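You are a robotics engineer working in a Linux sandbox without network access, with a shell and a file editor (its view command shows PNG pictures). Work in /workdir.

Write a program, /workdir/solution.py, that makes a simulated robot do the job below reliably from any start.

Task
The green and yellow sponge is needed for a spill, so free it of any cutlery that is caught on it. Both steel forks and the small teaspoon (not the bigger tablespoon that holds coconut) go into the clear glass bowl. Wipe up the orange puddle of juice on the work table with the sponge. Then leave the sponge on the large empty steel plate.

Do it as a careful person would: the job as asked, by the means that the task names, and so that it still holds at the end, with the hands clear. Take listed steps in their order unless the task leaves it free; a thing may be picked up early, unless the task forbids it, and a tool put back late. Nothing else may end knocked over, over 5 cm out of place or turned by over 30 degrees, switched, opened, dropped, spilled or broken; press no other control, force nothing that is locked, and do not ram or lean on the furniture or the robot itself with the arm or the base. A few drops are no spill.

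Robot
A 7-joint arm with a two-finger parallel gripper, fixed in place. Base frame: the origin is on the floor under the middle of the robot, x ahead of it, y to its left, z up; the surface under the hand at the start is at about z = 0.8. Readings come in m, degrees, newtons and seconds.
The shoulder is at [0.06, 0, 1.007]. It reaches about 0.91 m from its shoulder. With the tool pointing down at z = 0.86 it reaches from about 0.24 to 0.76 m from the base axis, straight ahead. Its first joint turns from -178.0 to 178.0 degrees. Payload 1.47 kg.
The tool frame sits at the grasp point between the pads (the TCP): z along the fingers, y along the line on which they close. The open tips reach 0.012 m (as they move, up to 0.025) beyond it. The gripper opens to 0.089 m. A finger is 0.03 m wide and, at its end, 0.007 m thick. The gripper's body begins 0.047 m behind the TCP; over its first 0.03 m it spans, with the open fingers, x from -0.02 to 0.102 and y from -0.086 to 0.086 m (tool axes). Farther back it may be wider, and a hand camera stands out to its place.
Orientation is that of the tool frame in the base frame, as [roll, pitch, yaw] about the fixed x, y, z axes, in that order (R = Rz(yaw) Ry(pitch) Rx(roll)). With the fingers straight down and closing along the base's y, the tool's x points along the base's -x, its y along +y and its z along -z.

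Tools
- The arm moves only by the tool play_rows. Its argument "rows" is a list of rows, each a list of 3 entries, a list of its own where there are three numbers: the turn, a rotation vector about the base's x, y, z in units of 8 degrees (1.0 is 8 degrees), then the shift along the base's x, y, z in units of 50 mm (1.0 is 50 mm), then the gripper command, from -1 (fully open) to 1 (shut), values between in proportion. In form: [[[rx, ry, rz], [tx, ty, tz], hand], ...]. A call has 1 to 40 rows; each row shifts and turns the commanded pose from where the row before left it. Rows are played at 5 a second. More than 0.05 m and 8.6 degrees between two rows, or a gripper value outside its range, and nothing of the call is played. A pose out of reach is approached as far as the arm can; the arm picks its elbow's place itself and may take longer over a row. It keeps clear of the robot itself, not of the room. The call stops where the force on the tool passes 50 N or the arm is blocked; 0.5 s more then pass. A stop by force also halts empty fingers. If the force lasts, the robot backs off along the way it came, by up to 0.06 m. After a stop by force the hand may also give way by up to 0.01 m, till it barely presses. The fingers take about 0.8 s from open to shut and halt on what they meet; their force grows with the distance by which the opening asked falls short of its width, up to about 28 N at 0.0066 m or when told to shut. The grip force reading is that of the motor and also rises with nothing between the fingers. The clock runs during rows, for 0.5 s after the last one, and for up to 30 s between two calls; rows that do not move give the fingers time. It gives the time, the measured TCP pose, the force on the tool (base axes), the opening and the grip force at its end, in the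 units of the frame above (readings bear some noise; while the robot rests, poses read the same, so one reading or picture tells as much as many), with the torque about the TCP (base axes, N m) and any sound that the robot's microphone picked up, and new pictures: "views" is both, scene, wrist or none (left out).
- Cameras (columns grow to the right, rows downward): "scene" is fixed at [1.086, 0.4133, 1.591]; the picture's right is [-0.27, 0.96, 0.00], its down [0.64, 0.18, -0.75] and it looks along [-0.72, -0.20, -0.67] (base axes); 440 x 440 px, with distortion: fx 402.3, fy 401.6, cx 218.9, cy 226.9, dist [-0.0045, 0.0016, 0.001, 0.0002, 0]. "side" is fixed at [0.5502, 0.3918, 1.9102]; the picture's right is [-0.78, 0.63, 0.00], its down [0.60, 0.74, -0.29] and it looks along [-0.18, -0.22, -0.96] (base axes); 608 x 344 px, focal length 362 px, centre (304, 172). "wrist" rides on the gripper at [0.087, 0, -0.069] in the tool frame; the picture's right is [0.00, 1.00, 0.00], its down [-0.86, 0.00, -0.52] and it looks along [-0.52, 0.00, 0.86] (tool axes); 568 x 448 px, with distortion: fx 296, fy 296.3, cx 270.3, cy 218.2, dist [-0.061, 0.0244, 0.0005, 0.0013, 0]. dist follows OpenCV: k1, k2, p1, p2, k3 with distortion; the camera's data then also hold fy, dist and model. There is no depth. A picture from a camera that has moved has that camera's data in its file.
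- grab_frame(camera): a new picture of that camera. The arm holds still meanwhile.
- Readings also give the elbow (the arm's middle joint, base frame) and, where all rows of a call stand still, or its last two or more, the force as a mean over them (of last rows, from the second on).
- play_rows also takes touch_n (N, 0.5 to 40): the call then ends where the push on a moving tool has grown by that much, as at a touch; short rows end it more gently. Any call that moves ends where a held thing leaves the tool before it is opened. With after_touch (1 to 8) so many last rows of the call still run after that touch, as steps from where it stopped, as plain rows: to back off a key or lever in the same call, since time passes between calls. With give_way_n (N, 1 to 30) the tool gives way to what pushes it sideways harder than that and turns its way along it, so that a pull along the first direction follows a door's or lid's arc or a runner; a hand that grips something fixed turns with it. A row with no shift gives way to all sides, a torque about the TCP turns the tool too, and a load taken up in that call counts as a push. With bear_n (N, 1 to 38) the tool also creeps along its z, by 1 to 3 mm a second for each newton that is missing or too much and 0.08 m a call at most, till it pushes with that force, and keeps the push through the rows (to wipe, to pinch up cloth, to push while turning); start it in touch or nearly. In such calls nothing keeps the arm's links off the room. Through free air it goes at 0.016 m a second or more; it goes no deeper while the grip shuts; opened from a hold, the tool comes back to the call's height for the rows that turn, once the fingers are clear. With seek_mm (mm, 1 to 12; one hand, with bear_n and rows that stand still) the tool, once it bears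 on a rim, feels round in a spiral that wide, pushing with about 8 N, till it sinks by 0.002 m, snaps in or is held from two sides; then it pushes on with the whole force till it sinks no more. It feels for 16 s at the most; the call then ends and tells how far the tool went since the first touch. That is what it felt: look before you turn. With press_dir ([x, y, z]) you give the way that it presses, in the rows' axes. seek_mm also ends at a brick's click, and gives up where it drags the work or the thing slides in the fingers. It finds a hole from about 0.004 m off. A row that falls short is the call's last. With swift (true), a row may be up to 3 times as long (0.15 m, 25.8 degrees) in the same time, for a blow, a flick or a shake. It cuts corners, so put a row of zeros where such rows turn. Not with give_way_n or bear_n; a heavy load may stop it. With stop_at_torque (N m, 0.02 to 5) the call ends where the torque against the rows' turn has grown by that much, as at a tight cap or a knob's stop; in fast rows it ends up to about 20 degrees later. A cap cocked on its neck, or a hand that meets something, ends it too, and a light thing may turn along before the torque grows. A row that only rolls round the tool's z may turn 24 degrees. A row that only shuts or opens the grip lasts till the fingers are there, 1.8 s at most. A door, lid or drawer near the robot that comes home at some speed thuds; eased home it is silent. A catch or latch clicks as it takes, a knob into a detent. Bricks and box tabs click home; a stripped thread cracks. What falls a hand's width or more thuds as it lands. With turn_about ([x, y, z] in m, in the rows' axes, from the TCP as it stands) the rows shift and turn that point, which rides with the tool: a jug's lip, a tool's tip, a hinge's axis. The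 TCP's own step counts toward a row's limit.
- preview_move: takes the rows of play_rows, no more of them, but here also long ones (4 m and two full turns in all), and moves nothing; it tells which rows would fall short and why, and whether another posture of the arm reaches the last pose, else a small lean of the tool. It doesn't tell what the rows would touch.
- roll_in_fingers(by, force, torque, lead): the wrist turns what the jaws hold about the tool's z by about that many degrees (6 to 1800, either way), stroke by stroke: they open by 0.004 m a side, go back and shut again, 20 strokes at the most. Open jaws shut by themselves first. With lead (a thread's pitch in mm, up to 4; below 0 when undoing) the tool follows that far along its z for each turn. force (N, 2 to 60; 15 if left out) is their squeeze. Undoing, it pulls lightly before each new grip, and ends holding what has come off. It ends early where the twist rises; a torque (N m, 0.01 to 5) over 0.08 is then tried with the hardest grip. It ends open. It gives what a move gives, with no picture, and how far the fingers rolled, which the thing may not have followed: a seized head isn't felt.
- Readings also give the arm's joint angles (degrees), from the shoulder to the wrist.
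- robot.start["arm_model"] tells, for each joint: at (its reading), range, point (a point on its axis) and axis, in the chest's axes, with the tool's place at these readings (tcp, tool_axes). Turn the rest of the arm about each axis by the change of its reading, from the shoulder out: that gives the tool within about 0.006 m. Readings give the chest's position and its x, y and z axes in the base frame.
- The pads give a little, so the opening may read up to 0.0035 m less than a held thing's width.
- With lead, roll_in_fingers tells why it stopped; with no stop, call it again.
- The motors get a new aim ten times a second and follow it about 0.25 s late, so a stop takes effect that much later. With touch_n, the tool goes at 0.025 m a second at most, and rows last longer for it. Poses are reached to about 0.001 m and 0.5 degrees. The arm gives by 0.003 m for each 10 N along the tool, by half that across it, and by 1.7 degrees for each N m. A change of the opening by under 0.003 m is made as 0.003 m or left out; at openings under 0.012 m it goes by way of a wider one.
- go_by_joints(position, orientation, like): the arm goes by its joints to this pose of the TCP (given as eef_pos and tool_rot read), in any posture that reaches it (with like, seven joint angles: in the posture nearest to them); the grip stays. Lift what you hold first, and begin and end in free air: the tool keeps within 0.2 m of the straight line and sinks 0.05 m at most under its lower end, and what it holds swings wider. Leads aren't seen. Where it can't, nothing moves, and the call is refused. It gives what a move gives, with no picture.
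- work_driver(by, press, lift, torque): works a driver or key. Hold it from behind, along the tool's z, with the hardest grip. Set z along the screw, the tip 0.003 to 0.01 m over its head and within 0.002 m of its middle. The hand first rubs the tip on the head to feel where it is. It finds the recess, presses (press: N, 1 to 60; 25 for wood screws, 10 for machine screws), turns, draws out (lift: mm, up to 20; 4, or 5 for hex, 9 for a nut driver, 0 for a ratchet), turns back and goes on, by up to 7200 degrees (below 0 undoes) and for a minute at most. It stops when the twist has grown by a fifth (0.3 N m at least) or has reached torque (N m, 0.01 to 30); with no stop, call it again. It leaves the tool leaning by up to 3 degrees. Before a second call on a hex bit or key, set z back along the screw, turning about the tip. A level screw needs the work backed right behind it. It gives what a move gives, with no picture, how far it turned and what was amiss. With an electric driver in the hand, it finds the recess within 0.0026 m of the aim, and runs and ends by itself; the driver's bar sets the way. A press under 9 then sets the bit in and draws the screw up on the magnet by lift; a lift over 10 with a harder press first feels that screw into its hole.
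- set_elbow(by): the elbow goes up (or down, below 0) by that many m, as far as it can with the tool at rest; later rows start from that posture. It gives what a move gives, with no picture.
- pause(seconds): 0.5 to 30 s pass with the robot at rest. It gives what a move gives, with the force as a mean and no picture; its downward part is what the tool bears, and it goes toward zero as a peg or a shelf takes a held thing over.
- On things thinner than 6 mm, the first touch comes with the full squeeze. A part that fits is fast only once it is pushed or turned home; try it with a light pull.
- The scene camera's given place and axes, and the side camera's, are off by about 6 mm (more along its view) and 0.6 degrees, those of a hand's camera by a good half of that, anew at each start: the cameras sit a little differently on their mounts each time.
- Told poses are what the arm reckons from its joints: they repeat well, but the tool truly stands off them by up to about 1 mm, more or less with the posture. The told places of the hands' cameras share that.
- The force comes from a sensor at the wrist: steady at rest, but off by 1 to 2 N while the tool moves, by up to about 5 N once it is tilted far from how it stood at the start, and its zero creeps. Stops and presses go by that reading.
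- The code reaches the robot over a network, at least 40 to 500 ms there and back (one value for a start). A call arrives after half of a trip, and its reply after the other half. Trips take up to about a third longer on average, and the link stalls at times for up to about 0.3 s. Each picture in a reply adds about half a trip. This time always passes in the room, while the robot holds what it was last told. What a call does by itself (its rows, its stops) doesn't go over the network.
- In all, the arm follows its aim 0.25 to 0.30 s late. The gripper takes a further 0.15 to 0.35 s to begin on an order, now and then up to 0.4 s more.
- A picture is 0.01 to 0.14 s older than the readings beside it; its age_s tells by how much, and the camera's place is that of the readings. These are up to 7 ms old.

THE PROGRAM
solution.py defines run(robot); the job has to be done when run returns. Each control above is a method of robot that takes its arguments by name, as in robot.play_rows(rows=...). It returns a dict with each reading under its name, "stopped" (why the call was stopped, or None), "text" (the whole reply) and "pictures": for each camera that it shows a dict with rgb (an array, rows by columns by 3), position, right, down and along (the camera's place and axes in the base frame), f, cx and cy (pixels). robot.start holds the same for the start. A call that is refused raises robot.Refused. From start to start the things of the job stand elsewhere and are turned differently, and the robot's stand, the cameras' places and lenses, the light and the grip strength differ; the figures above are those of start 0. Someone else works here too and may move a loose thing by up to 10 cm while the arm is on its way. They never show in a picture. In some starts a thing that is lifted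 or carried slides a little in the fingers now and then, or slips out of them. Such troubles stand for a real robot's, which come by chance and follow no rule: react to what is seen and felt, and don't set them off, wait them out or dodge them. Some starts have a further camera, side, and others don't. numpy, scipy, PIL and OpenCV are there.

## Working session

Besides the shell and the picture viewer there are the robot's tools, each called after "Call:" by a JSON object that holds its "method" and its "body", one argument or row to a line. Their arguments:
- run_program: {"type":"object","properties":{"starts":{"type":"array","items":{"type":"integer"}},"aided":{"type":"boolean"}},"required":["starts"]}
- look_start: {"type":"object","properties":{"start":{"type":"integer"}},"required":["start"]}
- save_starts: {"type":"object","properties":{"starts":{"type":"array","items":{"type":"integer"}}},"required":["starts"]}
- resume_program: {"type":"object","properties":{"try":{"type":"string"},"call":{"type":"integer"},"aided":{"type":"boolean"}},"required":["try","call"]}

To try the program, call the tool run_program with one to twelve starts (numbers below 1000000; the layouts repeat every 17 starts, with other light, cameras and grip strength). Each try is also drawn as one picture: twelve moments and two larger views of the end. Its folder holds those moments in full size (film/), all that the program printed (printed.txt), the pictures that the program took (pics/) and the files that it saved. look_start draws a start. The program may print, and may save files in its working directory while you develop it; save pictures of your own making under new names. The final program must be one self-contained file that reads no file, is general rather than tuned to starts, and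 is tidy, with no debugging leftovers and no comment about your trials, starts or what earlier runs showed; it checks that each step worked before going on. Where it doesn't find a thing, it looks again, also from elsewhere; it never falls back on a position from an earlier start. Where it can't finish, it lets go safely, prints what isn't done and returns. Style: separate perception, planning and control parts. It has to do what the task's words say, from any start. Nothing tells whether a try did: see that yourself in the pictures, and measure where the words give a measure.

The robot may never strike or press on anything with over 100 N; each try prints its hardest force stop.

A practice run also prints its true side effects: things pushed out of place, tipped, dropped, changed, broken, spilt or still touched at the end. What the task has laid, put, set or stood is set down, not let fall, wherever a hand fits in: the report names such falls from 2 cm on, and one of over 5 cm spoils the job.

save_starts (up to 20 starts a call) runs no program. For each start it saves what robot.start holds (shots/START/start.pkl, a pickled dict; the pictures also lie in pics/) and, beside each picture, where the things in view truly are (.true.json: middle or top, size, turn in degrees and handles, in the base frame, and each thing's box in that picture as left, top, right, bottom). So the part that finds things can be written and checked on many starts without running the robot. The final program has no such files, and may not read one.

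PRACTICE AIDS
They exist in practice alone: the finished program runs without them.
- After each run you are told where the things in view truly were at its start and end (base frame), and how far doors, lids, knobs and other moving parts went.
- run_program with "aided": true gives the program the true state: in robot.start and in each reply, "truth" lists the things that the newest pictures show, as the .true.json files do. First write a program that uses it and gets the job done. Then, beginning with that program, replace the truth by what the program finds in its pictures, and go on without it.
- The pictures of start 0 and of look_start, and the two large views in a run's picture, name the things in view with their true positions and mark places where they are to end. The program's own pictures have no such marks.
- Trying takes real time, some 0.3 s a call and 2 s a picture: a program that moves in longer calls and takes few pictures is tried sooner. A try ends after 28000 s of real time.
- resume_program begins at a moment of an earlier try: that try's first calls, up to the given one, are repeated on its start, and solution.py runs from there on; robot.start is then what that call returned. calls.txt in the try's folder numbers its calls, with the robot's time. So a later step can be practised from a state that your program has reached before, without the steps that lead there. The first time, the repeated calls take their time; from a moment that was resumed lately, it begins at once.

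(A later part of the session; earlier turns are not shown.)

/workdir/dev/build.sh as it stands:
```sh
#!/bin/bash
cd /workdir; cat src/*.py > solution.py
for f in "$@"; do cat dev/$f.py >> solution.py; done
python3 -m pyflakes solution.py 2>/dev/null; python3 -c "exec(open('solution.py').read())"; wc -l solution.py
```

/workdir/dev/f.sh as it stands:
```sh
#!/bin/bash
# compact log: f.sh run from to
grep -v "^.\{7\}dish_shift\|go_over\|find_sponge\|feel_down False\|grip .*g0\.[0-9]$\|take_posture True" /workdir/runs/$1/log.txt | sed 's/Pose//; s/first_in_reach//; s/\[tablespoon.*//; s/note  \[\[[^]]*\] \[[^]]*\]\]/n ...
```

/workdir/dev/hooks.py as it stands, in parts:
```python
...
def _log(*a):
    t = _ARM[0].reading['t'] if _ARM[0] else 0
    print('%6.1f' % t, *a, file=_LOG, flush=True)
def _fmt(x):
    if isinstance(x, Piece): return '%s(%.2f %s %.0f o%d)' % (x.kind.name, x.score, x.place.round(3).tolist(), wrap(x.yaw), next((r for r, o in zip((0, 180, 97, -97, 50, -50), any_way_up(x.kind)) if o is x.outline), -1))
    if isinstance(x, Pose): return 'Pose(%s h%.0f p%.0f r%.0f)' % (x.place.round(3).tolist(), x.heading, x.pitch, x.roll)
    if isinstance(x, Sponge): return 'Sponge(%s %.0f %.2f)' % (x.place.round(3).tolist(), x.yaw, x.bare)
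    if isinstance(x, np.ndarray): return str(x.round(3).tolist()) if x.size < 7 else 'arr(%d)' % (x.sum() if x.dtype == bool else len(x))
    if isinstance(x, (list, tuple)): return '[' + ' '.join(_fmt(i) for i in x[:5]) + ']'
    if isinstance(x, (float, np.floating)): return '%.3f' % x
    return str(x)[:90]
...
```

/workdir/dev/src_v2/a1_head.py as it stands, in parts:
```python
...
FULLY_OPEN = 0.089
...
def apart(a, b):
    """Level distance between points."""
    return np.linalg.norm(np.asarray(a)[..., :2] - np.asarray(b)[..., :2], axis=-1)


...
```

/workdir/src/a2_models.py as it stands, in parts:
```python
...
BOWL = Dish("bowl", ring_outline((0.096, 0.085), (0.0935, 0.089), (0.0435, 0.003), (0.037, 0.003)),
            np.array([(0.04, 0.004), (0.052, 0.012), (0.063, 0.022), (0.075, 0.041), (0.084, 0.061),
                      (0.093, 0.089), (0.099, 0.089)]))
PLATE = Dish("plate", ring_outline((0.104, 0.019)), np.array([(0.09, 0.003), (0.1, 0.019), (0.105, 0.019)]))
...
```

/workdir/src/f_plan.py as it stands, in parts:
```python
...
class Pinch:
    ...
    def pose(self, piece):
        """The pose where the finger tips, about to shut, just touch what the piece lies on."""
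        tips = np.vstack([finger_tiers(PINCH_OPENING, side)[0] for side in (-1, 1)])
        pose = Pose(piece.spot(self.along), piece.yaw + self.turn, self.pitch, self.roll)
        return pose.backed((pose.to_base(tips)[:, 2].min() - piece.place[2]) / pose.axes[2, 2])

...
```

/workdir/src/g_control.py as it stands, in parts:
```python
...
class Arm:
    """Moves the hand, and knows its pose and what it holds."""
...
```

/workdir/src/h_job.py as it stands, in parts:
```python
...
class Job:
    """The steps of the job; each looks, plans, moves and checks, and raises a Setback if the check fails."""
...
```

Call:
{"method": "run_program", "body": {
  "starts": [1702,1706,1705,1701,1708,1709,1711,1712]
}}

```text
start 1702: the program ran to its end; ended at 345 s after 150 calls; force stops 0; side effects: none; picture: runs/024_start1702/film.png
truly, at the start (base frame, m): fork middle [0.329, 0.297, 0.838], turned -45.0 degrees; glass mixing bowl middle [0.565, -0.033, 0.844], turned -179.0 degrees; teaspoon middle [0.305, 0.268, 0.838], turned -45.0 degrees; fork middle [0.245, 0.345, 0.811], turned 47.0 degrees; sponge middle [0.311, 0.283, 0.816]; draining plate middle [0.288, 0.583, 0.809], turned -46.0 degrees; pulse button middle [0.395, 0.722, 0.874], slid to -0.0 (shut 0.0, open 0.004); speed dial middle [0.354, 0.757, 0.868], turned to 0.0 degrees (shut 0.0, open 135.0); lid latch middle [0.578, 0.416, 0.904], slid to 0.0 (shut 0.0, open 0.009); kitchen scale tare button middle [0.079, 0.723, 0.819], slid to -0.0 (shut 0.0, open 0.002); grinder jar lid middle [0.495, 0.636, 0.823], turned -45.0 degrees
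truly, at the end (base frame, m): fork middle [0.604, -0.036, 0.858], turned 176.0 degrees; glass mixing bowl middle [0.565, -0.033, 0.844], turned -179.0 degrees; teaspoon middle [0.548, -0.016, 0.836], turned -79.0 degrees; fork middle [0.563, 0.0, 0.867], turned -125.0 degrees; sponge middle [0.291, 0.582, 0.82]; draining plate middle [0.288, 0.583, 0.809], turned -46.0 degrees; pulse button middle [0.395, 0.722, 0.874], slid to -0.0 (shut 0.0, open 0.004); speed dial middle [0.354, 0.757, 0.868], turned to 0.0 degrees (shut 0.0, open 135.0); lid latch middle [0.578, 0.416, 0.904], slid to 0.0 (shut 0.0, open 0.009); grinder jar lid middle [0.495, 0.636, 0.823], turned -45.0 degrees; kitchen scale tare button middle [0.079, 0.723, 0.819], slid to -0.0 (shut 0.0, open 0.002); drive coupler middle [0.438, 0.82, 0.954], turned to -0.0 degrees (shut 0.0, open 360.0); mixer grinder middle [0.437, 0.819, 0.876], turned -45.0 degrees; kitchen scale middle [0.095, 0.824, 0.809], turned -42.0 degrees; grinder jar middle [0.63, 0.364, 0.856], turned -45.0 degrees
truly, parts that move: pulse button slides from 0 (shut) to 4 (open) mm: -0 at the start, -0 to -0 on the way, -0 at the end; speed dial turns from 0 (shut) to 135 (open) degrees: 0 at the start, 0 to 0 on the way, 0 at the end; lid latch slides from 0 (shut) to 9 (open) mm: 0 at the start, 0 to 0 on the way, 0 at the end; kitchen scale tare button slides from 0 (shut) to 2 (open) mm: -0 at the start, -0 to -0 on the way, -0 at the end; drive coupler turns from 0 (shut) to 360 (open) degrees: -0 at the start, -0 to -0 on the way, -0 at the end; jar spindle turns from 0 (shut) to 360 (open) degrees: -0 at the start, -0 to -0 on the way, -0 at the end

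start 1706: the program ran to its end; ended at 337 s after 147 calls; force stops 0; side effects: none; picture: runs/024_start1706/film.png
truly, at the start (base frame, m): fork middle [0.364, 0.333, 0.838], turned -45.0 degrees; glass mixing bowl middle [0.651, 0.071, 0.844], turned -145.0 degrees; teaspoon middle [0.34, 0.303, 0.838], turned -45.0 degrees; fork middle [0.635, 0.289, 0.811], turned -47.0 degrees; sponge middle [0.347, 0.318, 0.816]; draining plate middle [0.404, 0.511, 0.809], turned -138.0 degrees
truly, at the end (base frame, m): fork middle [0.683, 0.05, 0.858], turned 147.0 degrees; glass mixing bowl middle [0.651, 0.071, 0.844], turned -145.0 degrees; teaspoon middle [0.657, 0.09, 0.834], turned -132.0 degrees; fork middle [0.677, 0.082, 0.864], turned -173.0 degrees; sponge middle [0.404, 0.509, 0.82]; draining plate middle [0.404, 0.511, 0.809], turned -138.0 degrees; lid latch middle [0.614, 0.451, 0.904], slid to 0.0 (shut 0.0, open 0.009); grinder jar middle [0.665, 0.399, 0.856], turned -45.0 degrees; grinder jar lid middle [0.53, 0.672, 0.823], turned -45.0 degrees; jar spindle middle [0.681, 0.383, 0.831], turned to -0.0 degrees (shut 0.0, open 360.0); speed dial middle [0.389, 0.792, 0.868], turned to 0.0 degrees (shut 0.0, open 135.0); drive coupler middle [0.473, 0.856, 0.954], turned to -0.0 degrees (shut 0.0, open 360.0)
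truly, parts that move: lid latch slides from 0 (shut) to 9 (open) mm: 0 at the start, 0 to 0 on the way, 0 at the end; jar spindle turns from 0 (shut) to 360 (open) degrees: -0 at the start, -0 to -0 on the way, -0 at the end; speed dial turns from 0 (shut) to 135 (open) degrees: 0 at the start, 0 to 0 on the way, 0 at the end; drive coupler turns from 0 (shut) to 360 (open) degrees: -0 at the start, -0 to -0 on the way, -0 at the end; pulse button slides from 0 (shut) to 4 (open) mm: -0 at the start, -0 to -0 on the way, -0 at the end; kitchen scale tare button slides from 0 (shut) to 2 (open) mm: -0 at the start, -0 to -0 on the way, -0 at the end

start 1705: the program ran to its end; ended at 442 s after 194 calls; force stops 0; side effects: none; picture: runs/024_start1705/film.png
truly, at the start (base frame, m): fork middle [0.4, 0.297, 0.838], turned -45.0 degrees; glass mixing bowl middle [0.673, 0.034, 0.844], turned -36.0 degrees; teaspoon middle [0.375, 0.268, 0.838], turned -45.0 degrees; fork middle [0.476, 0.343, 0.811], turned 158.0 degrees; sponge middle [0.382, 0.283, 0.816]; draining plate middle [0.3, 0.639, 0.809], turned -51.0 degrees
truly, at the end (base frame, m): fork middle [0.711, 0.024, 0.858], turned 163.0 degrees; glass mixing bowl middle [0.673, 0.034, 0.844], turned -36.0 degrees; teaspoon middle [0.647, 0.041, 0.837], turned -52.0 degrees; fork middle [0.679, 0.058, 0.866], turned -112.0 degrees; sponge middle [0.299, 0.638, 0.82]; draining plate middle [0.3, 0.639, 0.809], turned -51.0 degrees; kitchen scale tare button middle [0.149, 0.723, 0.819], slid to -0.0 (shut 0.0, open 0.002); pulse button middle [0.466, 0.722, 0.874], slid to -0.0 (shut 0.0, open 0.004); speed dial middle [0.424, 0.757, 0.868], turned to 0.0 degrees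 (shut 0.0, open 135.0); kitchen scale middle [0.166, 0.824, 0.809], turned -42.0 degrees; drive coupler middle [0.509, 0.82, 0.954], turned to -0.0 degrees (shut 0.0, open 360.0); grinder jar lid middle [0.565, 0.637, 0.823], turned -45.0 degrees; mixer grinder middle [0.508, 0.819, 0.876], turned -45.0 degrees; lid latch middle [0.649, 0.416, 0.904], slid to 0.0 (shut 0.0, open 0.009)
truly, parts that move: lid latch slides from 0 (shut) to 9 (open) mm: 0 at the start, 0 to 0 on the way, 0 at the end; jar spindle turns from 0 (shut) to 360 (open) degrees: -0 at the start, -0 to -0 on the way, -0 at the end; speed dial turns from 0 (shut) to 135 (open) degrees: 0 at the start, 0 to 0 on the way, 0 at the end; drive coupler turns from 0 (shut) to 360 (open) degrees: -0 at the start, -0 to -0 on the way, -0 at the end; kitchen scale tare button slides from 0 (shut) to 2 (open) mm: -0 at the start, -0 to -0 on the way, -0 at the end; pulse button slides from 0 (shut) to 4 (open) mm: -0 at the start, -0 to -0 on the way, -0 at the end
setback t=223 pic23: what the hand held has slipped out
setback t=264 pic28: the fork has been moved

start 1701: the program ran to its end; ended at 332 s after 149 calls; force stops 0; side effects: none; picture: runs/024_start1701/film.png
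truly, at the start (base frame, m): fork middle [0.364, 0.333, 0.838], turned -45.0 degrees; glass mixing bowl middle [0.663, 0.007, 0.844], turned 34.0 degrees; teaspoon middle [0.34, 0.303, 0.838], turned -45.0 degrees; fork middle [0.592, 0.535, 0.811], turned -119.0 degrees; sponge middle [0.347, 0.318, 0.816]; draining plate middle [0.338, 0.564, 0.809], turned -126.0 degrees; lid latch middle [0.614, 0.451, 0.904], slid to 0.0 (shut 0.0, open 0.009)
truly, at the end (base frame, m): fork middle [0.702, 0.009, 0.859], turned -178.0 degrees; glass mixing bowl middle [0.663, 0.007, 0.844], turned 34.0 degrees; teaspoon middle [0.634, 0.002, 0.839], turned -30.0 degrees; fork middle [0.66, -0.028, 0.862], turned 103.0 degrees; sponge middle [0.337, 0.559, 0.82]; draining plate middle [0.338, 0.564, 0.809], turned -126.0 degrees; lid latch middle [0.614, 0.451, 0.904], slid to 0.0 (shut 0.0, open 0.009); grinder jar lid middle [0.53, 0.672, 0.823], turned -45.0 degrees; kitchen scale tare button middle [0.114, 0.758, 0.819], slid to -0.0 (shut 0.0, open 0.002); grinder jar middle [0.665, 0.399, 0.856], turned -45.0 degrees; mixer grinder middle [0.472, 0.855, 0.876], turned -45.0 degrees; jar spindle middle [0.681, 0.383, 0.831], turned to -0.0 degrees (shut 0.0, open 360.0)
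truly, parts that move: lid latch slides from 0 (shut) to 9 (open) mm: 0 at the start, 0 to 0 on the way, 0 at the end; jar spindle turns from 0 (shut) to 360 (open) degrees: -0 at the start, -0 to -0 on the way, -0 at the end; pulse button slides from 0 (shut) to 4 (open) mm: -0 at the start, -0 to -0 on the way, -0 at the end; speed dial turns from 0 (shut) to 135 (open) degrees: 0 at the start, 0 to 0 on the way, 0 at the end; kitchen scale tare button slides from 0 (shut) to 2 (open) mm: -0 at the start, -0 to -0 on the way, -0 at the end

start 1708: the program ran to its end; ended at 355 s after 148 calls; force stops 0; side effects: none; picture: runs/024_start1708/film.png
truly, at the start (base frame, m): fork middle [0.393, -0.023, 0.838], turned -90.0 degrees; glass mixing bowl middle [0.322, -0.306, 0.844], turned -19.0 degrees; teaspoon middle [0.355, -0.026, 0.838], turned -90.0 degrees; fork middle [0.696, -0.027, 0.811], turned 160.0 degrees; sponge middle [0.37, -0.02, 0.816]; draining plate middle [0.543, 0.276, 0.809], turned 164.0 degrees; lid latch middle [0.653, -0.115, 0.904], slid to 0.0 (shut 0.0, open 0.009); pulse button middle [0.74, 0.231, 0.874], slid to -0.0 (shut 0.0, open 0.004); speed dial middle [0.735, 0.285, 0.868], turned to 0.0 degrees (shut 0.0, open 135.0)
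truly, at the end (base frame, m): fork middle [0.348, -0.335, 0.859], turned 131.0 degrees; glass mixing bowl middle [0.322, -0.306, 0.844], turned -19.0 degrees; teaspoon middle [0.338, -0.304, 0.835], turned -149.0 degrees; fork middle [0.364, -0.293, 0.862], turned 174.0 degrees; sponge middle [0.539, 0.276, 0.82]; draining plate middle [0.543, 0.276, 0.809], turned 164.0 degrees; kitchen scale tare button middle [0.517, 0.455, 0.819], slid to -0.0 (shut 0.0, open 0.002); pulse button middle [0.74, 0.231, 0.874], slid to -0.0 (shut 0.0, open 0.004); speed dial middle [0.735, 0.285, 0.868], turned to 0.0 degrees (shut 0.0, open 135.0); grinder jar lid middle [0.75, 0.1, 0.823], turned -90.0 degrees; kitchen scale middle [0.6, 0.515, 0.809], turned -87.0 degrees; drive coupler middle [0.84, 0.27, 0.954], turned to -0.0 degrees (shut 0.0, open 360.0); mixer grinder middle [0.838, 0.27, 0.876], turned -90.0 degrees; lid latch middle [0.653, -0.115, 0.904], slid to 0.0 (shut 0.0, open 0.009)
truly, parts that move: lid latch slides from 0 (shut) to 9 (open) mm: 0 at the start, 0 to 0 on the way, 0 at the end; pulse button slides from 0 (shut) to 4 (open) mm: -0 at the start, -0 to -0 on the way, -0 at the end; speed dial turns from 0 (shut) to 135 (open) degrees: 0 at the start, 0 to 0 on the way, 0 at the end; kitchen scale tare button slides from 0 (shut) to 2 (open) mm: -0 at the start, -0 to -0 on the way, -0 at the end; drive coupler turns from 0 (shut) to 360 (open) degrees: -0 at the start, -0 to -0 on the way, -0 at the end; jar spindle turns from 0 (shut) to 360 (open) degrees: -0 at the start, -0 to -0 on the way, -0 at the end

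start 1709: the program ran to its end; ended at 387 s after 151 calls; force stops 0; side effects: none; picture: runs/024_start1709/film.png
truly, at the start (base frame, m): fork middle [0.393, 0.027, 0.838], turned -90.0 degrees; glass mixing bowl middle [0.286, -0.41, 0.844], turned 90.0 degrees; teaspoon middle [0.355, 0.024, 0.838], turned -90.0 degrees; fork middle [0.47, -0.157, 0.811], turned 126.0 degrees; sponge middle [0.37, 0.03, 0.816]; draining plate middle [0.53, 0.282, 0.809], turned -85.0 degrees; lid latch middle [0.653, -0.065, 0.904], slid to 0.0 (shut 0.0, open 0.009); grinder jar middle [0.652, -0.138, 0.856], turned -90.0 degrees; jar spindle middle [0.652, -0.161, 0.831], turned to -0.0 degrees (shut 0.0, open 360.0)
truly, at the end (base frame, m): fork middle [0.304, -0.444, 0.858], turned 120.0 degrees; glass mixing bowl middle [0.286, -0.41, 0.844], turned 90.0 degrees; teaspoon middle [0.271, -0.383, 0.838], turned -106.0 degrees; fork middle [0.251, -0.388, 0.862], turned -6.0 degrees; sponge middle [0.527, 0.28, 0.82]; draining plate middle [0.53, 0.282, 0.809], turned -85.0 degrees; speed dial middle [0.735, 0.335, 0.868], turned to 0.0 degrees (shut 0.0, open 135.0); kitchen scale tare button middle [0.517, 0.505, 0.819], slid to -0.0 (shut 0.0, open 0.002); grinder jar lid middle [0.75, 0.15, 0.823], turned -90.0 degrees; lid latch middle [0.653, -0.065, 0.904], slid to 0.0 (shut 0.0, open 0.009); kitchen scale middle [0.6, 0.565, 0.809], turned -87.0 degrees; mixer grinder middle [0.838, 0.32, 0.876], turned -90.0 degrees
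truly, parts that move: lid latch slides from 0 (shut) to 9 (open) mm: 0 at the start, 0 to 0 on the way, 0 at the end; jar spindle turns from 0 (shut) to 360 (open) degrees: -0 at the start, -0 to -0 on the way, -0 at the end; kitchen scale tare button slides from 0 (shut) to 2 (open) mm: -0 at the start, -0 to -0 on the way, -0 at the end; pulse button slides from 0 (shut) to 4 (open) mm: -0 at the start, -0 to -0 on the way, -0 at the end; speed dial turns from 0 (shut) to 135 (open) degrees: 0 at the start, 0 to 0 on the way, 0 at the end; drive coupler turns from 0 (shut) to 360 (open) degrees: -0 at the start, -0 to -0 on the way, -0 at the end

start 1711: the program ran to its end; ended at 361 s after 147 calls; force stops 0; side effects: none; picture: runs/024_start1711/film.png
truly, at the start (base frame, m): fork middle [0.329, 0.297, 0.838], turned -45.0 degrees; glass mixing bowl middle [0.621, 0.054, 0.844], turned 176.0 degrees; teaspoon middle [0.305, 0.268, 0.838], turned -45.0 degrees; fork middle [0.495, 0.447, 0.811], turned 30.0 degrees; sponge middle [0.311, 0.283, 0.816]; draining plate middle [0.202, 0.605, 0.809], turned -134.0 degrees
truly, at the end (base frame, m): fork middle [0.653, 0.078, 0.859], turned -136.0 degrees; glass mixing bowl middle [0.621, 0.054, 0.844], turned 176.0 degrees; teaspoon middle [0.639, 0.049, 0.834], turned 154.0 degrees; fork middle [0.659, 0.039, 0.862], turned 179.0 degrees; sponge middle [0.201, 0.603, 0.82]; draining plate middle [0.202, 0.605, 0.809], turned -134.0 degrees; kitchen scale tare button middle [0.079, 0.723, 0.819], slid to -0.0 (shut 0.0, open 0.002); pulse button middle [0.395, 0.722, 0.874], slid to -0.0 (shut 0.0, open 0.004); speed dial middle [0.354, 0.757, 0.868], turned to 0.0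 degrees (shut 0.0, open 135.0); kitchen scale middle [0.095, 0.824, 0.809], turned -42.0 degrees; grinder jar lid middle [0.495, 0.636, 0.823], turned -45.0 degrees; lid latch middle [0.578, 0.416, 0.904], slid to 0.0 (shut 0.0, open 0.009); mixer grinder middle [0.437, 0.819, 0.876], turned -45.0 degrees
truly, parts that move: kitchen scale tare button slides from 0 (shut) to 2 (open) mm: -0 at the start, -0 to -0 on the way, -0 at the end; pulse button slides from 0 (shut) to 4 (open) mm: -0 at the start, -0 to -0 on the way, -0 at the end; speed dial turns from 0 (shut) to 135 (open) degrees: 0 at the start, 0 to 0 on the way, 0 at the end; lid latch slides from 0 (shut) to 9 (open) mm: 0 at the start, 0 to 0 on the way, 0 at the end; jar spindle turns from 0 (shut) to 360 (open) degrees: -0 at the start, -0 to -0 on the way, -0 at the end

start 1712: the program ran to its end; ended at 399 s after 156 calls; force stops 0; side effects: none; picture: runs/024_start1712/film.png
truly, at the start (base frame, m): fork middle [0.329, 0.297, 0.838], turned -45.0 degrees; glass mixing bowl middle [0.629, -0.039, 0.844], turned -71.0 degrees; teaspoon middle [0.304, 0.268, 0.838], turned -45.0 degrees; fork middle [0.432, 0.448, 0.811], turned 119.0 degrees; sponge middle [0.311, 0.283, 0.816]; draining plate middle [0.276, 0.669, 0.809], turned -44.0 degrees; lid latch middle [0.578, 0.416, 0.904], slid to 0.0 (shut 0.0, open 0.009)
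truly, at the end (base frame, m): fork middle [0.664, -0.055, 0.858], turned 156.0 degrees; glass mixing bowl middle [0.629, -0.039, 0.844], turned -71.0 degrees; teaspoon middle [0.601, -0.028, 0.838], turned -64.0 degrees; fork middle [0.634, -0.014, 0.866], turned -122.0 degrees; sponge middle [0.274, 0.654, 0.82]; draining plate middle [0.276, 0.669, 0.809], turned -44.0 degrees; pulse button middle [0.395, 0.722, 0.874], slid to -0.0 (shut 0.0, open 0.004); speed dial middle [0.353, 0.757, 0.868], turned to 0.0 degrees (shut 0.0, open 135.0); kitchen scale tare button middle [0.078, 0.723, 0.819], slid to -0.0 (shut 0.0, open 0.002); drive coupler middle [0.438, 0.82, 0.954], turned to -0.0 degrees (shut 0.0, open 360.0); grinder jar lid middle [0.495, 0.637, 0.823], turned -45.0 degrees; mixer grinder middle [0.437, 0.819, 0.876], turned -45.0 degrees; kitchen scale middle [0.095, 0.824, 0.809], turned -42.0 degrees
truly, parts that move: lid latch slides from 0 (shut) to 9 (open) mm: 0 at the start, 0 to 0 on the way, 0 at the end; kitchen scale tare button slides from 0 (shut) to 2 (open) mm: -0 at the start, -0 to -0 on the way, -0 at the end; pulse button slides from 0 (shut) to 4 (open) mm: -0 at the start, -0 to -0 on the way, -0 at the end; speed dial turns from 0 (shut) to 135 (open) degrees: 0 at the start, 0 to 0 on the way, 0 at the end; drive coupler turns from 0 (shut) to 360 (open) degrees: -0 at the start, -0 to -0 on the way, -0 at the end; jar spindle turns from 0 (shut) to 360 (open) degrees: -0 at the start, -0 to -0 on the way, -0 at the end
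```

```bash
cd /workdir; for r in runs/024_*; do echo == $r; grep -E "carry|GLIDE|SETBACK|held|elbow|REFUSED|unreach|take_posture|END" $r/log.txt | cut -c1-190; done; dev/f.sh 024_start1705 200 300
```

```text
== runs/024_start1701
  20.9    GLIDE FAILED Pose([0.272, 0.519, 1.171] h68 p31 r-0) -> Pose([0.272, 0.518, 1.17] h68 p31 r0) [20.7, -9.2, 43.1, 102.7, 9.2, 53.1, -5.9]
  22.3 take_posture True [45.6, -7.0, 20.5, 103.1, 3.5, 52.3, -2.2]
  26.3    GLIDE FAILED Pose([-0.016, 0.555, 1.172] h98 p31 r0) -> Pose([-0.015, 0.555, 1.17] h98 p31 r0) [56.9, -7.9, 37.5, 102.0, 7.6, 53.9, -5.0]
  27.6 take_posture True [80.5, -6.9, 15.8, 103.2, 3.4, 52.4, -2.3]
  70.9    GLIDE FAILED Pose([0.362, 0.333, 1.02] h135 p-0 r-0) -> Pose([0.362, 0.333, 1.02] h135 p0 r0) [81.2, -6.6, -31.8, 114.3, -3.6, 71.1, -84.1]
  72.7 take_posture True [35.3, -5.8, 12.0, 114.4, 1.3, 71.0, -88.1]
  89.2 carry 37 [10, 10, 10, 10, 10, 14, 14, 14, 15, 18] Pose([0.688, 0.008, 0.977] h1 p33 r0)
 154.0 carry 34 [10, 10, 10, 11, 14, 14, 14, 14, 16] Pose([0.642, -0.007, 0.968] h141 p25 r0)
 220.6 carry 0 [] 
 272.3    GLIDE FAILED Pose([0.346, 0.318, 1.021] h134 p-0 r0) -> Pose([0.346, 0.317, 1.02] h134 p0 r0) [85.4, -11.8, -34.3, 118.2, -6.9, 71.9, -80.0]
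 274.1 take_posture True [36.5, -9.9, 10.7, 118.6, 1.8, 71.2, -87.4]
 313.1 carry 17 [11, 11, 11, 11, 11] Pose([0.335, 0.559, 0.908] h64 p0 r0)
 331.6 END cpu 100.984712052 lowest elbow [1.1161, 216.8]
== runs/024_start1702
  59.6    GLIDE FAILED Pose([0.36, 0.202, 1.036] h107 p31 r-0) -> Pose([0.36, 0.202, 1.036] h108 p31 r0) [78.0, -43.2, -48.9, 136.0, -2.4, 65.4, -71.3]
  61.2 take_posture True [41.7, -27.3, -21.9, 134.8, 22.4, 70.0, -93.4]
  85.9 carry 35 [10, 10, 10, 14, 14, 14, 14, 14, 16] Pose([0.594, -0.036, 0.978] h-4 p33 r0)
  94.9    GLIDE FAILED Pose([0.594, -0.036, 0.978] h-4 p33 r0) -> Pose([0.594, -0.036, 0.978] h-4 p33 r0) [26.6, -6.5, -30.9, 135.5, -9.2, 17.0, 6.8]
 130.4    GLIDE FAILED Pose([0.337, 0.174, 1.034] h107 p31 r-0) -> Pose([0.337, 0.173, 1.036] h107 p31 r0) [76.5, -53.9, -48.2, 140.5, -9.4, 69.0, -66.5]
 132.1 take_posture True [37.9, -34.2, -21.5, 139.6, 20.2, 72.3, -93.9]
 154.2 carry 29 [10, 10, 11, 14, 14, 14, 14, 16] Pose([0.544, -0.033, 0.961] h96 p17 r0)
 193.1    GLIDE FAILED Pose([0.524, 0.057, 1.036] h-64 p31 r0) -> Pose([0.524, 0.058, 1.036] h-63 p31 r0) [-56.7, -23.0, 68.1, 119.6, -9.9, 61.0, 79.2]
 194.9 take_posture True [-10.9, -7.4, 30.0, 117.9, -29.5, 67.2, 93.6]
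 199.7    GLIDE FAILED Pose([0.514, -0.113, 1.036] h56 p31 r0) -> Pose([0.513, -0.113, 1.036] h57 p31 r0) [32.1, -12.2, -55.3, 118.6, 22.9, 64.4, -88.7]
 201.3 take_posture True [-3.8, -6.9, -22.8, 117.9, 30.8, 67.7, -94.8]
 236.9 carry 36 [10, 10, 10, 10, 10, 14, 14, 14, 15] Pose([0.558, -0.001, 0.966] h57 p25 r0)
 325.6 carry 19 [11, 11, 11, 11, 11] Pose([0.287, 0.579, 0.906] h69 p0 r0)
 345.1 END cpu 107.433956417 lowest elbow [1.205, 337.8]
== runs/024_start1705
  15.8    GLIDE FAILED Pose([0.536, 0.297, 1.17] h32 p31 r0) -> Pose([0.535, 0.296, 1.17] h32 p31 r0) [-10.8, -8.3, 39.3, 102.6, 8.4, 53.2, -5.6]
  18.0 take_posture True [17.3, -6.8, 13.5, 103.2, 2.8, 52.4, -2.0]
  22.9    GLIDE FAILED Pose([0.306, 0.504, 1.17] h64 p31 r-0) -> Pose([0.306, 0.503, 1.17] h64 p31 r0) [31.2, -7.6, 30.5, 102.9, 5.5, 52.8, -3.6]
  23.9 take_posture True [38.8, -7.0, 23.4, 102.9, 4.0, 52.6, -2.6]
  28.0    GLIDE FAILED Pose([0.022, 0.559, 1.171] h94 p31 r0) -> Pose([0.021, 0.559, 1.17] h94 p31 r0) [53.1, -8.1, 37.6, 102.3, 7.6, 53.6, -5.3]
  29.5 take_posture True [82.1, -6.7, 10.9, 103.2, 2.1, 52.3, -1.7]
  73.4    GLIDE FAILED Pose([0.398, 0.297, 1.02] h135 p0 r0) -> Pose([0.397, 0.298, 1.02] h135 p0 r0) [88.3, -7.5, -44.6, 113.9, -5.3, 71.7, -89.2]
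  75.7 take_posture True [54.0, -5.5, -11.8, 114.1, -1.4, 71.1, -92.2]
  92.3 carry 33 [10, 10, 10, 10, 14, 14, 14, 15, 18] Pose([0.699, 0.026, 0.977] h-17 p33 r0)
 100.8    GLIDE FAILED Pose([0.698, 0.027, 0.977] h-17 p33 r0) -> Pose([0.699, 0.026, 0.977] h-17 p33 r0) [44.3, 18.5, -42.9, 110.6, 1.1, 24.7, 22.2]
 102.6    GLIDE FAILED Pose([0.699, 0.026, 1.02] h-17 p33 r-0) -> Pose([0.699, 0.026, 1.02] h-17 p33 r0) [48.4, 16.4, -47.5, 106.5, -0.4, 31.5, 22.7]
 104.3 take_posture True [7.8, 11.4, -3.4, 106.2, -20.1, 32.9, 35.4]
 159.3 carry 29 [10, 10, 12, 14, 14, 14, 14, 17] Pose([0.648, 0.029, 0.968] h123 p25 r0)
 220.3 carry 26 [10, 10, 10, 14, 14, 14, 16] Pose([0.671, 0.059, 0.965] h63 p25 r0)
 222.7 SETBACK what the hand held has slipped out Pose([0.47, 0.29, 0.895] h-12 p-0 r0) F[0.2, 0.0, 0.2] w0.0000 g22.9
 222.7    held w 0.0080->0.0000 g22.9 Pose([0.476, 0.342, 0.865] h-22 p-0 r0) -> Pose([0.47, 0.29, 0.895] h-12 p-0 r0) stopped in row 5: the held thing left the tool; the commanded pose is n
 227.1    GLIDE FAILED Pose([0.38, 0.331, 1.036] h-25 p31 r0) -> Pose([0.379, 0.332, 1.036] h-25 p31 r0) [22.4, -9.5, 35.1, 119.3, -27.8, 66.5, 93.0]
 228.0 take_posture True [26.3, -9.0, 31.6, 119.2, -28.5, 66.9, 93.4]
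 232.8    GLIDE FAILED Pose([0.479, 0.192, 1.036] h95 p31 r-0) -> Pose([0.479, 0.192, 1.036] h95 p31 r0) [77.9, -17.5, -60.5, 120.2, 17.0, 62.6, -84.9]
 234.4 take_posture True [37.3, -8.5, -25.2, 119.3, 29.9, 67.2, -94.4]
 255.2    GLIDE FAILED Pose([0.498, 0.311, 1.019] h-33 p-0 r-0) -> Pose([0.498, 0.311, 1.02] h-32 p0 r0) [2.2, 14.3, 38.0, 93.8, -9.0, 75.1, 74.3]
 256.7 take_posture True [34.0, 11.6, 1.6, 93.8, -0.5, 74.7, 68.4]
 263.6 SETBACK the fork has been moved Pose([0.497, 0.31, 0.843] h-33 p-0 r0) F[-0.3, -0.1, 1.1] w0.0260 g0.1
 273.5    GLIDE FAILED Pose([0.506, 0.214, 1.037] h95 p31 r-0) -> Pose([0.506, 0.213, 1.036] h96 p31 r0) [85.1, -5.7, -69.8, 113.2, 27.8, 65.7, -91.3]
 275.3 take_posture True [44.5, -1.7, -31.5, 112.5, 32.3, 68.2, -94.6]
 321.9 carry 19 [16, 14, 14, 14, 15] Pose([0.672, 0.058, 0.965] h63 p25 r0)
 344.3    GLIDE FAILED Pose([0.575, 0.028, 1.117] h4 p31 r0) -> Pose([0.575, 0.029, 1.116] h3 p31 r0) [-32.3, -18.3, 31.0, 120.2, 15.9, 45.3, -11.9]
 346.1 take_posture True [18.4, -16.1, -13.6, 120.8, -6.3, 43.7, 4.5]
 377.5    GLIDE FAILED Pose([0.382, 0.283, 1.02] h-44 p-0 r-0) -> Pose([0.382, 0.283, 1.02] h-44 p0 r0) [2.9, -11.7, 35.3, 118.2, 7.0, 71.7, 79.2]
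 378.7 take_posture True [23.6, -10.0, 16.5, 118.4, 2.9, 71.3, 82.7]
 393.3    GLIDE FAILED Pose([0.19, 0.395, 1.02] h-26 p-0 r-0) -> Pose([0.19, 0.395, 1.02] h-26 p0 r0) [35.5, -14.3, 32.6, 120.6, 8.3, 71.8, 90.8]
 394.7 take_posture True [68.6, -11.9, 2.8, 120.8, 0.7, 71.3, 97.2]
 423.4 carry 22 [11, 11, 11, 11, 11, 11] Pose([0.296, 0.634, 0.907] h69 p0 r0)
 442.3 END cpu 141.084135437 lowest elbow [1.149, 435.5]
== runs/024_start1706
  29.0    GLIDE FAILED Pose([0.022, 0.559, 1.17] h94 p31 r0) -> Pose([0.022, 0.559, 1.17] h94 p31 r0) [53.2, -8.5, 37.3, 103.0, 8.0, 52.8, -5.3]
  30.4 take_posture True [83.0, -6.8, 10.1, 103.2, 1.9, 52.3, -1.3]
  74.0    GLIDE FAILED Pose([0.36, 0.333, 1.02] h135 p-0 r-0) -> Pose([0.362, 0.334, 1.02] h135 p0 r0) [86.6, -7.3, -36.6, 114.5, -4.6, 71.3, -83.2]
  76.0 take_posture True [35.3, -5.5, 11.9, 114.2, 1.4, 71.2, -88.2]
  93.5 carry 34 [10, 10, 10, 10, 14, 14, 14, 14, 17] Pose([0.674, 0.055, 0.978] h-33 p33 r0)
 140.7    GLIDE FAILED Pose([0.339, 0.306, 1.02] h136 p-0 r0) -> Pose([0.339, 0.306, 1.02] h136 p0 r0) [90.0, -15.6, -37.9, 120.6, -10.0, 72.4, -79.6]
 142.6 take_posture True [36.2, -12.7, 10.4, 121.4, 2.5, 71.0, -90.1]
 159.5 carry 27 [10, 10, 10, 14, 14, 14, 14] Pose([0.638, 0.087, 0.953] h46 p9 r0)
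 222.2 carry 22 [14, 14, 14, 14, 14, 16] Pose([0.66, 0.081, 0.961] h7 p39 r0)
 280.8    held w 0.0481->0.0471 g5.9 Pose([0.348, 0.319, 0.836] h134 p0 r-0) -> Pose([0.347, 0.319, 0.873] h134 p0 r-0) None []
 309.6    held w 0.0481->0.0471 g5.7 Pose([0.243, 0.439, 0.835] h-20 p-0 r0) -> Pose([0.244, 0.437, 0.872] h-20 p0 r-0) None []
 317.2 carry 17 [11, 11, 11, 11, 11] Pose([0.401, 0.506, 0.906] h56 p0 r0)
 336.3 END cpu 100.857904706 lowest elbow [1.1828, 218.1]
== runs/024_start1708
  14.8    GLIDE FAILED Pose([0.603, 0.137, 1.17] h14 p31 r0) -> Pose([0.603, 0.136, 1.17] h14 p31 r0) [49.0, -7.9, -32.1, 103.1, -6.5, 52.7, 4.4]
  16.1 take_posture True [36.8, -7.1, -21.0, 103.2, -3.9, 52.4, 2.6]
  21.9    GLIDE FAILED Pose([0.592, -0.173, 1.171] h-18 p31 r-0) -> Pose([0.593, -0.173, 1.17] h-18 p31 r0) [19.8, -8.1, -34.8, 102.8, -7.1, 53.1, 4.7]
  23.2 take_posture True [4.9, -6.9, -21.2, 102.8, -3.9, 52.9, 2.6]
  28.4    GLIDE FAILED Pose([0.413, -0.435, 1.171] h-51 p31 r-0) -> Pose([0.413, -0.435, 1.17] h-51 p31 r0) [-11.1, -8.4, -36.6, 102.9, -7.7, 52.8, 5.0]
  30.6 take_posture True [-70.7, -7.0, 18.4, 103.2, 3.4, 52.3, -2.3]
  76.7    GLIDE FAILED Pose([0.389, -0.021, 1.019] h90 p-0 r0) -> Pose([0.39, -0.02, 1.02] h91 p0 r0) [-47.9, -36.7, 34.6, 134.6, 20.2, 77.7, -113.9]
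  78.9 take_posture True [11.4, -29.6, -12.3, 135.1, -6.1, 74.1, -87.9]
  97.1 carry 27 [12, 14, 14, 14, 14, 14, 16] Pose([0.34, -0.325, 0.978] h-49 p33 r0)
 137.4    GLIDE FAILED Pose([0.299, -0.104, 1.035] h56 p31 r-1) -> Pose([0.298, -0.104, 1.036] h56 p31 r0) [14.0, -66.4, -42.8, 147.0, -10.9, 78.0, -66.3]
 139.4 take_posture True [-38.6, -43.0, -9.0, 145.2, 24.2, 84.2, -104.5]
 164.1 carry 21 [11, 14, 14, 14, 14, 15] Pose([0.312, -0.286, 0.953] h31 p9 r0)
 197.1    GLIDE FAILED Pose([0.596, -0.02, 1.036] h-2 p31 r0) -> Pose([0.596, -0.021, 1.036] h-2 p31 r0) [-62.5, -16.9, 57.2, 126.6, 26.5, 33.5, -18.7]
 198.8 take_posture True [-29.2, -10.1, 26.0, 127.7, 9.0, 30.6, -6.2]
 225.0 carry 35 [16, 19, 21, 14, 14, 14, 14, 14, 15] Pose([0.345, -0.284, 0.966] h-9 p25 r0)
 282.9    GLIDE FAILED Pose([0.368, -0.02, 1.02] h-92 p0 r0) -> Pose([0.368, -0.02, 1.02] h-92 p0 r0) [-47.5, -41.7, 32.9, 137.4, 21.4, 80.0, 66.2]
 284.5 take_posture True [-16.3, -34.1, 9.6, 138.4, 5.8, 75.4, 82.4]
 295.2    held w 0.0480->0.0472 g5.8 Pose([0.372, -0.021, 0.836] h-92 p0 r0) -> Pose([0.37, -0.02, 0.874] h-92 p0 r0) None []
 328.6    held w 0.0480->0.0472 g5.6 Pose([0.316, 0.2, 0.834] h102 p-1 r0) -> Pose([0.314, 0.2, 0.872] h102 p-0 r0) None []
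 333.4 carry 20 [12, 11, 11, 11, 11] Pose([0.536, 0.275, 0.906] h30 p0 r0)
 354.3 END cpu 95.785144161 lowest elbow [1.1599, 137.4]
== runs/024_start1709
  29.1    GLIDE FAILED Pose([0.495, -0.354, 1.17] h-39 p31 r-0) -> Pose([0.495, -0.353, 1.17] h-39 p31 r0) [1.5, -8.4, -37.3, 103.0, -8.1, 52.7, 5.7]
  30.6 take_posture True [-17.5, -6.9, -20.0, 102.9, -3.4, 52.8, 2.3]
  69.6    GLIDE FAILED Pose([0.348, -0.064, 1.036] h64 p31 r-0) -> Pose([0.349, -0.064, 1.036] h64 p31 r0) [24.6, -56.6, -43.2, 143.8, -6.4, 72.4, -69.4]
  71.4 take_posture True [-13.5, -38.5, -17.4, 142.4, 20.9, 76.7, -96.8]
  98.0 carry 40 [10, 10, 10, 10, 13, 14, 18, 15, 14, 16] Pose([0.297, -0.435, 0.978] h-61 p33 r0)
 141.9    GLIDE FAILED Pose([0.311, -0.068, 1.036] h64 p31 r-0) -> Pose([0.311, -0.068, 1.036] h64 p31 r0) [18.6, -62.8, -40.9, 146.7, -7.0, 77.6, -70.0]
 143.9 take_posture True [-26.2, -43.6, -11.8, 145.4, 22.5, 83.2, -102.4]
 169.9 carry 36 [10, 10, 10, 10, 14, 14, 14, 14, 15] Pose([0.264, -0.399, 0.969] h79 p25 r0)
 214.1    GLIDE FAILED Pose([0.337, -0.324, 1.036] h-121 p31 r0) -> Pose([0.337, -0.324, 1.036] h-121 p31 r0) [-125.7, -60.9, 65.6, 125.0, 30.5, 68.9, 47.5]
 216.4 take_posture True [-62.4, -15.5, 25.4, 125.4, -26.5, 67.0, 93.6]
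 221.8    GLIDE FAILED Pose([0.186, -0.408, 1.036] h-1 p31 r0) -> Pose([0.187, -0.407, 1.036] h-1 p31 r0) [-10.5, -38.9, -63.0, 126.3, -5.8, 61.9, -67.5]
 223.9 take_posture True [-60.1, -15.4, -24.9, 125.3, 26.5, 67.2, -93.4]
 241.1    GLIDE FAILED Pose([0.472, -0.16, 1.021] h-54 p0 r-0) -> Pose([0.471, -0.16, 1.02] h-54 p0 r0) [-70.4, -10.2, 45.9, 115.5, 7.4, 71.9, 26.9]
 242.8 take_posture True [-43.2, -8.0, 20.6, 116.3, 3.0, 70.8, 30.4]
 263.0 carry 24 [10, 12, 14, 14, 14, 15] Pose([0.267, -0.385, 0.966] h-181 p25 r0)
 311.5    GLIDE FAILED Pose([0.329, -0.057, 1.036] h66 p31 r-0) -> Pose([0.329, -0.057, 1.036] h66 p31 r0) [18.7, -57.5, -39.8, 145.9, -2.9, 74.8, -74.1]
 313.4 take_posture True [-23.9, -40.9, -10.3, 144.2, 24.3, 81.5, -102.5]
 364.7 carry 18 [11, 11, 11, 11, 11] Pose([0.524, 0.277, 0.907] h31 p0 r0)
 386.2 END cpu 104.03300134 lowest elbow [1.1681, 214.1]
== runs/024_start1711
   7.5    GLIDE FAILED Pose([-0.031, 0.553, 1.17] h99 p31 r0) -> Pose([-0.032, 0.552, 1.17] h99 p31 r0) [45.5, -10.2, 48.9, 102.6, 11.8, 53.5, -7.8]
   9.3 take_posture True [78.4, -7.1, 19.5, 103.1, 3.7, 52.5, -2.4]
  64.1    GLIDE FAILED Pose([0.359, 0.202, 1.035] h108 p31 r0) -> Pose([0.359, 0.202, 1.036] h108 p31 r0) [84.2, -48.2, -52.7, 135.7, -8.4, 66.2, -66.1]
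  66.1 take_posture True [41.9, -27.8, -22.0, 135.4, 22.4, 69.5, -93.4]
  93.1 carry 32 [10, 10, 10, 10, 14, 14, 14, 16] Pose([0.64, 0.074, 0.977] h46 p33 r0)
 138.4    GLIDE FAILED Pose([0.334, 0.175, 1.035] h108 p31 r-0) -> Pose([0.334, 0.175, 1.036] h108 p31 r0) [51.4, -38.2, -31.5, 140.2, 12.8, 70.2, -87.2]
 139.8 take_posture True [37.9, -34.4, -21.1, 139.7, 20.3, 72.6, -93.7]
 166.1 carry 29 [10, 10, 10, 11, 14, 14, 14, 15] Pose([0.612, 0.032, 0.953] h-34 p9 r0)
 174.2    held w 0.0068->0.0032 g24.6 Pose([0.306, 0.268, 0.898] h137 p-0 r-0) -> Pose([0.613, 0.032, 0.953] h-34 p9 r0) None []
 231.3 carry 35 [17, 23, 17, 14, 14, 14, 14, 14, 15] Pose([0.656, 0.032, 0.971] h5 p25 r0)
 243.5    GLIDE FAILED Pose([0.656, 0.032, 0.971] h5 p24 r0) -> Pose([0.656, 0.032, 0.971] h5 p25 r0) [36.0, 10.7, -34.5, 114.4, 12.9, 32.8, -11.5]
 246.0    GLIDE FAILED Pose([0.656, 0.032, 1.02] h5 p25 r0) -> Pose([0.656, 0.032, 1.02] h5 p25 r0) [36.5, 7.2, -35.2, 110.0, 8.5, 39.6, -8.3]
 247.9 take_posture True [4.2, 6.0, -1.5, 110.0, 2.1, 39.3, -3.9]
 338.0 carry 20 [11, 11, 11, 11, 11] Pose([0.199, 0.601, 0.906] h77 p0 r0)
 360.4 END cpu 103.330946203 lowest elbow [1.21, 352.0]
== runs/024_start1712
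   7.7    GLIDE FAILED Pose([-0.042, 0.551, 1.17] h100 p31 r-0) -> Pose([-0.042, 0.551, 1.17] h100 p31 r0) [57.7, -8.5, 39.3, 102.7, 7.9, 53.2, -5.0]
   9.2 take_posture True [77.4, -7.0, 21.6, 102.9, 3.5, 52.7, -2.1]
  66.3    GLIDE FAILED Pose([0.359, 0.201, 1.036] h107 p31 r0) -> Pose([0.359, 0.201, 1.036] h108 p31 r0) [83.0, -48.0, -52.0, 136.1, -7.8, 65.8, -66.5]
  68.4 take_posture True [41.8, -27.7, -22.1, 135.2, 22.5, 69.8, -93.4]
  94.2 carry 39 [10, 10, 10, 10, 10, 12, 14, 14, 14, 16] Pose([0.653, -0.051, 0.978] h-24 p33 r0)
 104.6    GLIDE FAILED Pose([0.653, -0.052, 0.978] h-24 p33 r-0) -> Pose([0.653, -0.051, 0.978] h-24 p33 r0) [31.4, 7.5, -35.6, 120.5, -18.4, 23.1, 36.0]
 107.0    GLIDE FAILED Pose([0.652, -0.052, 1.019] h-24 p33 r-0) -> Pose([0.653, -0.051, 1.02] h-24 p33 r0) [31.7, 4.0, -35.0, 116.7, -19.1, 30.3, 35.6]
 108.7 take_posture True [8.8, 3.6, -11.5, 115.9, -21.2, 31.5, 37.0]
 143.6    GLIDE FAILED Pose([0.334, 0.173, 1.035] h107 p31 r-0) -> Pose([0.335, 0.172, 1.036] h107 p31 r0) [69.6, -49.3, -43.9, 141.2, -3.0, 68.3, -71.9]
 145.3 take_posture True [38.0, -34.4, -21.4, 139.7, 19.8, 72.6, -93.7]
 172.2 carry 35 [10, 10, 10, 10, 14, 14, 14, 14, 16] Pose([0.603, -0.044, 0.969] h116 p25 r0)
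 215.2    GLIDE FAILED Pose([0.586, 0.052, 1.036] h-64 p31 r-0) -> Pose([0.586, 0.052, 1.036] h-64 p31 r0) [-27.6, 6.9, 47.9, 104.8, -37.9, 71.3, 96.4]
 217.2 take_posture True [18.1, 4.6, -0.3, 105.4, -33.1, 68.7, 93.5]
 222.7    GLIDE FAILED Pose([0.575, -0.119, 1.036] h56 p31 r0) -> Pose([0.575, -0.119, 1.036] h56 p31 r0) [24.7, 7.4, -52.9, 104.9, 39.0, 71.7, -97.2]
 224.8 take_posture True [-25.4, 4.5, 0.2, 105.6, 33.5, 68.5, -93.8]
 235.6    GLIDE FAILED Pose([0.369, 0.373, 1.036] h50 p31 r-0) -> Pose([0.369, 0.373, 1.036] h50 p31 r0) [-2.4, -28.7, 48.0, 134.7, 37.1, 38.6, -26.7]
 237.2 take_posture True [25.5, -20.7, 23.6, 136.7, 15.8, 31.9, -11.6]
 246.3    GLIDE FAILED Pose([0.434, 0.446, 1.018] h-62 p-0 r-0) -> Pose([0.435, 0.446, 1.02] h-61 p0 r0) [16.1, 27.4, 45.8, 80.2, -19.4, 80.5, 123.3]
 248.3 take_posture True [50.8, 21.8, -1.2, 79.6, 0.5, 78.9, 111.3]
 268.6 carry 34 [10, 10, 10, 10, 10, 14, 14, 14, 16] Pose([0.63, -0.014, 0.966] h56 p25 r0)
 313.0    GLIDE FAILED Pose([0.208, 0.355, 1.02] h133 p-0 r0) -> Pose([0.209, 0.355, 1.02] h133 p0 r0) [32.2, -21.2, 30.3, 126.2, 11.0, 72.7, -75.5]
 314.6 take_posture True [58.5, -18.0, 7.6, 126.3, 2.6, 71.7, -67.9]
 335.4    held w 0.0476->0.0467 g5.5 Pose([0.313, 0.285, 0.837] h136 p0 r-0) -> Pose([0.312, 0.284, 0.875] h136 p0 r-0) None []
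 343.7    GLIDE FAILED Pose([0.122, 0.385, 1.02] h-17 p0 r0) -> Pose([0.122, 0.385, 1.02] h-17 p0 r0) [39.6, -21.6, 35.7, 125.4, 12.9, 72.7, 86.1]
 345.5 take_posture True [74.1, -17.3, 6.0, 125.8, 1.7, 71.3, 96.5]
 368.2    held w 0.0476->0.0467 g5.4 Pose([0.236, 0.395, 0.836] h-17 p-0 r0) -> Pose([0.236, 0.394, 0.873] h-17 p-0 r0) None []
 376.1 carry 22 [11, 11, 11, 11, 11, 11] Pose([0.272, 0.65, 0.907] h72 p0 r0)
 398.7 END cpu 110.413788229 lowest elbow [1.1401, 390.5]
 204.7    pic 22 follow 
 204.7 follow fork(.83 [.475,.343,.8] 158 o0) 
 209.9    pic 23 follow 
 209.9 follow fork(.73 [.473,.343,.8] 158 o0) 
 216.7 feel_down True ([.476,.342,.825] h-22 p0 r-0) F[.1,-.4,.5] w.0168 g.1 goal z .820
 218.9 grip  ([.476,.342,.826] h-22 p-0 r0) F[.1,-.1,.5] w.0080 g27.7
 220.3  ([.671,.059,.881] h63 p25 r0) 
 220.3 carry 26 [10,10,10,14,14,14,16] ([.671,.059,.965] h63 p25 r0)
 222.7 SETBACK what the hand held has slipped out ([.47,.29,.895] h-12 p-0 r0) F[.2,.0,.2] w.0000 g22.9
 222.7    held w .0080->.0000 g22.9 ([.476,.342,.865] h-22 p-0 r0) -> Pose([.47,.29,.895] h-12 p-0 r0) stopped in row 5: the held thing left the tool; the commanded pose 
 227.1    GLIDE FAILED ([.38,.331,1.036] h-25 p31 r0) -> Pose([.379,.332,1.036] h-25 p31 r0) [22.4,-9.5,35.1,119.3,-27.8,66.5,93.0]
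 228.0    pic 24 lookaround 
 232.8    GLIDE FAILED ([.479,.192,1.036] h95 p31 r-0) -> Pose([.479,.192,1.036] h95 p31 r0) [77.9,-17.5,-60.5,120.2,17.0,62.6,-84.9]
 234.4    pic 25 lookaround 
 234.4 note [fork(.72 [.497,.312,.8] 148 o0)] 
 248.1    pic 26 pickup 
 248.1  Pinch(along=-.003,turn=180,pitch=0,roll=0) 
 255.2    GLIDE FAILED ([.498,.311,1.019] h-33 p-0 r-0) -> Pose([.498,.311,1.02] h-32 p0 r0) [2.2,14.3,38.0,93.8,-9.0,75.1,74.3]
 258.2    pic 27 follow 
 258.2 follow fork(.75 [.495,.312,.8] 148 o0) 
 263.6    pic 28 follow 
 263.6 SETBACK the fork has been moved ([.497,.31,.843] h-33 p-0 r0) F[-.3,-.1,1.1] w.0260 g.1
 268.8    pic 29 lookaround 
 273.5    GLIDE FAILED ([.506,.214,1.037] h95 p31 r-0) -> Pose([.506,.213,1.036] h96 p31 r0) [85.1,-5.7,-69.8,113.2,27.8,65.7,-91.3]
 275.3    pic 30 lookaround 
 275.3 note [fork(.63 [.585,.27,.8] 148 o0)] 
 297.0    pic 31 pickup 
 297.0  Pinch(along=-.003,turn=180,pitch=0,roll=0) 
```

```bash
cd /workdir && cat > dev/slip2.py <<'E'

import os as _os, random as _rnd
_rnd.seed(_os.urandom(8))
_S2 = dict(next=False, done=set())
_pc2 = plan_carry
def plan_carry(start, goal, body, terrain, dish, place):
    p = _pc2(start, goal, body, terrain, dish, place)
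    key = len(_JOB[0].scene.stowed)
    if p and key not in _S2['done'] and dish is BOWL:
        _S2['done'].add(key); d = _rnd.uniform(0.06, 0.2)
        _S2['next'] = next((i for i, q in enumerate(p) if apart(q.place, place) < d), len(p) - 1) + 1
    elif p and dish is PLATE and 'p' not in _S2['done'] and _rnd.random() < 0.6:
        _S2['done'].add('p'); _S2['next'] = _rnd.randint(len(p) // 2, len(p))
    return p
_JOB = [None]; _ji = Job.__init__
def _ji2(self, robot): _ji(self, robot); _JOB[0] = self
Job.__init__ = _ji2
_gl2 = Arm.glide
def _g2(self, stops):
    cut, _S2['next'] = _S2['next'], False
    if not cut: return _gl2(self, stops)
    _gl2(self, stops[:cut])
    w = 1 - 2 * min(self.reading['width'] + 0.02, FULLY_OPEN) / FULLY_OPEN
    self.robot.play_rows(rows=[[[0, 0, 0], [0, 0, 0], w]] * 5)
    self.reading = self.robot.play_rows(rows=[[[0, 0, 0], [0, 0, 0], self.finger_command]] * 5)
    _log('DEV SLIP', _fmt(self.pose), 'from bowl %.3f' % apart(self.pose.place, _JOB[0].scene.dishes[BOWL]))
    return _gl2(self, [self.pose])
Arm.glide = _g2
E
dev/build.sh hooks slip2
```

```text
1879 solution.py
```

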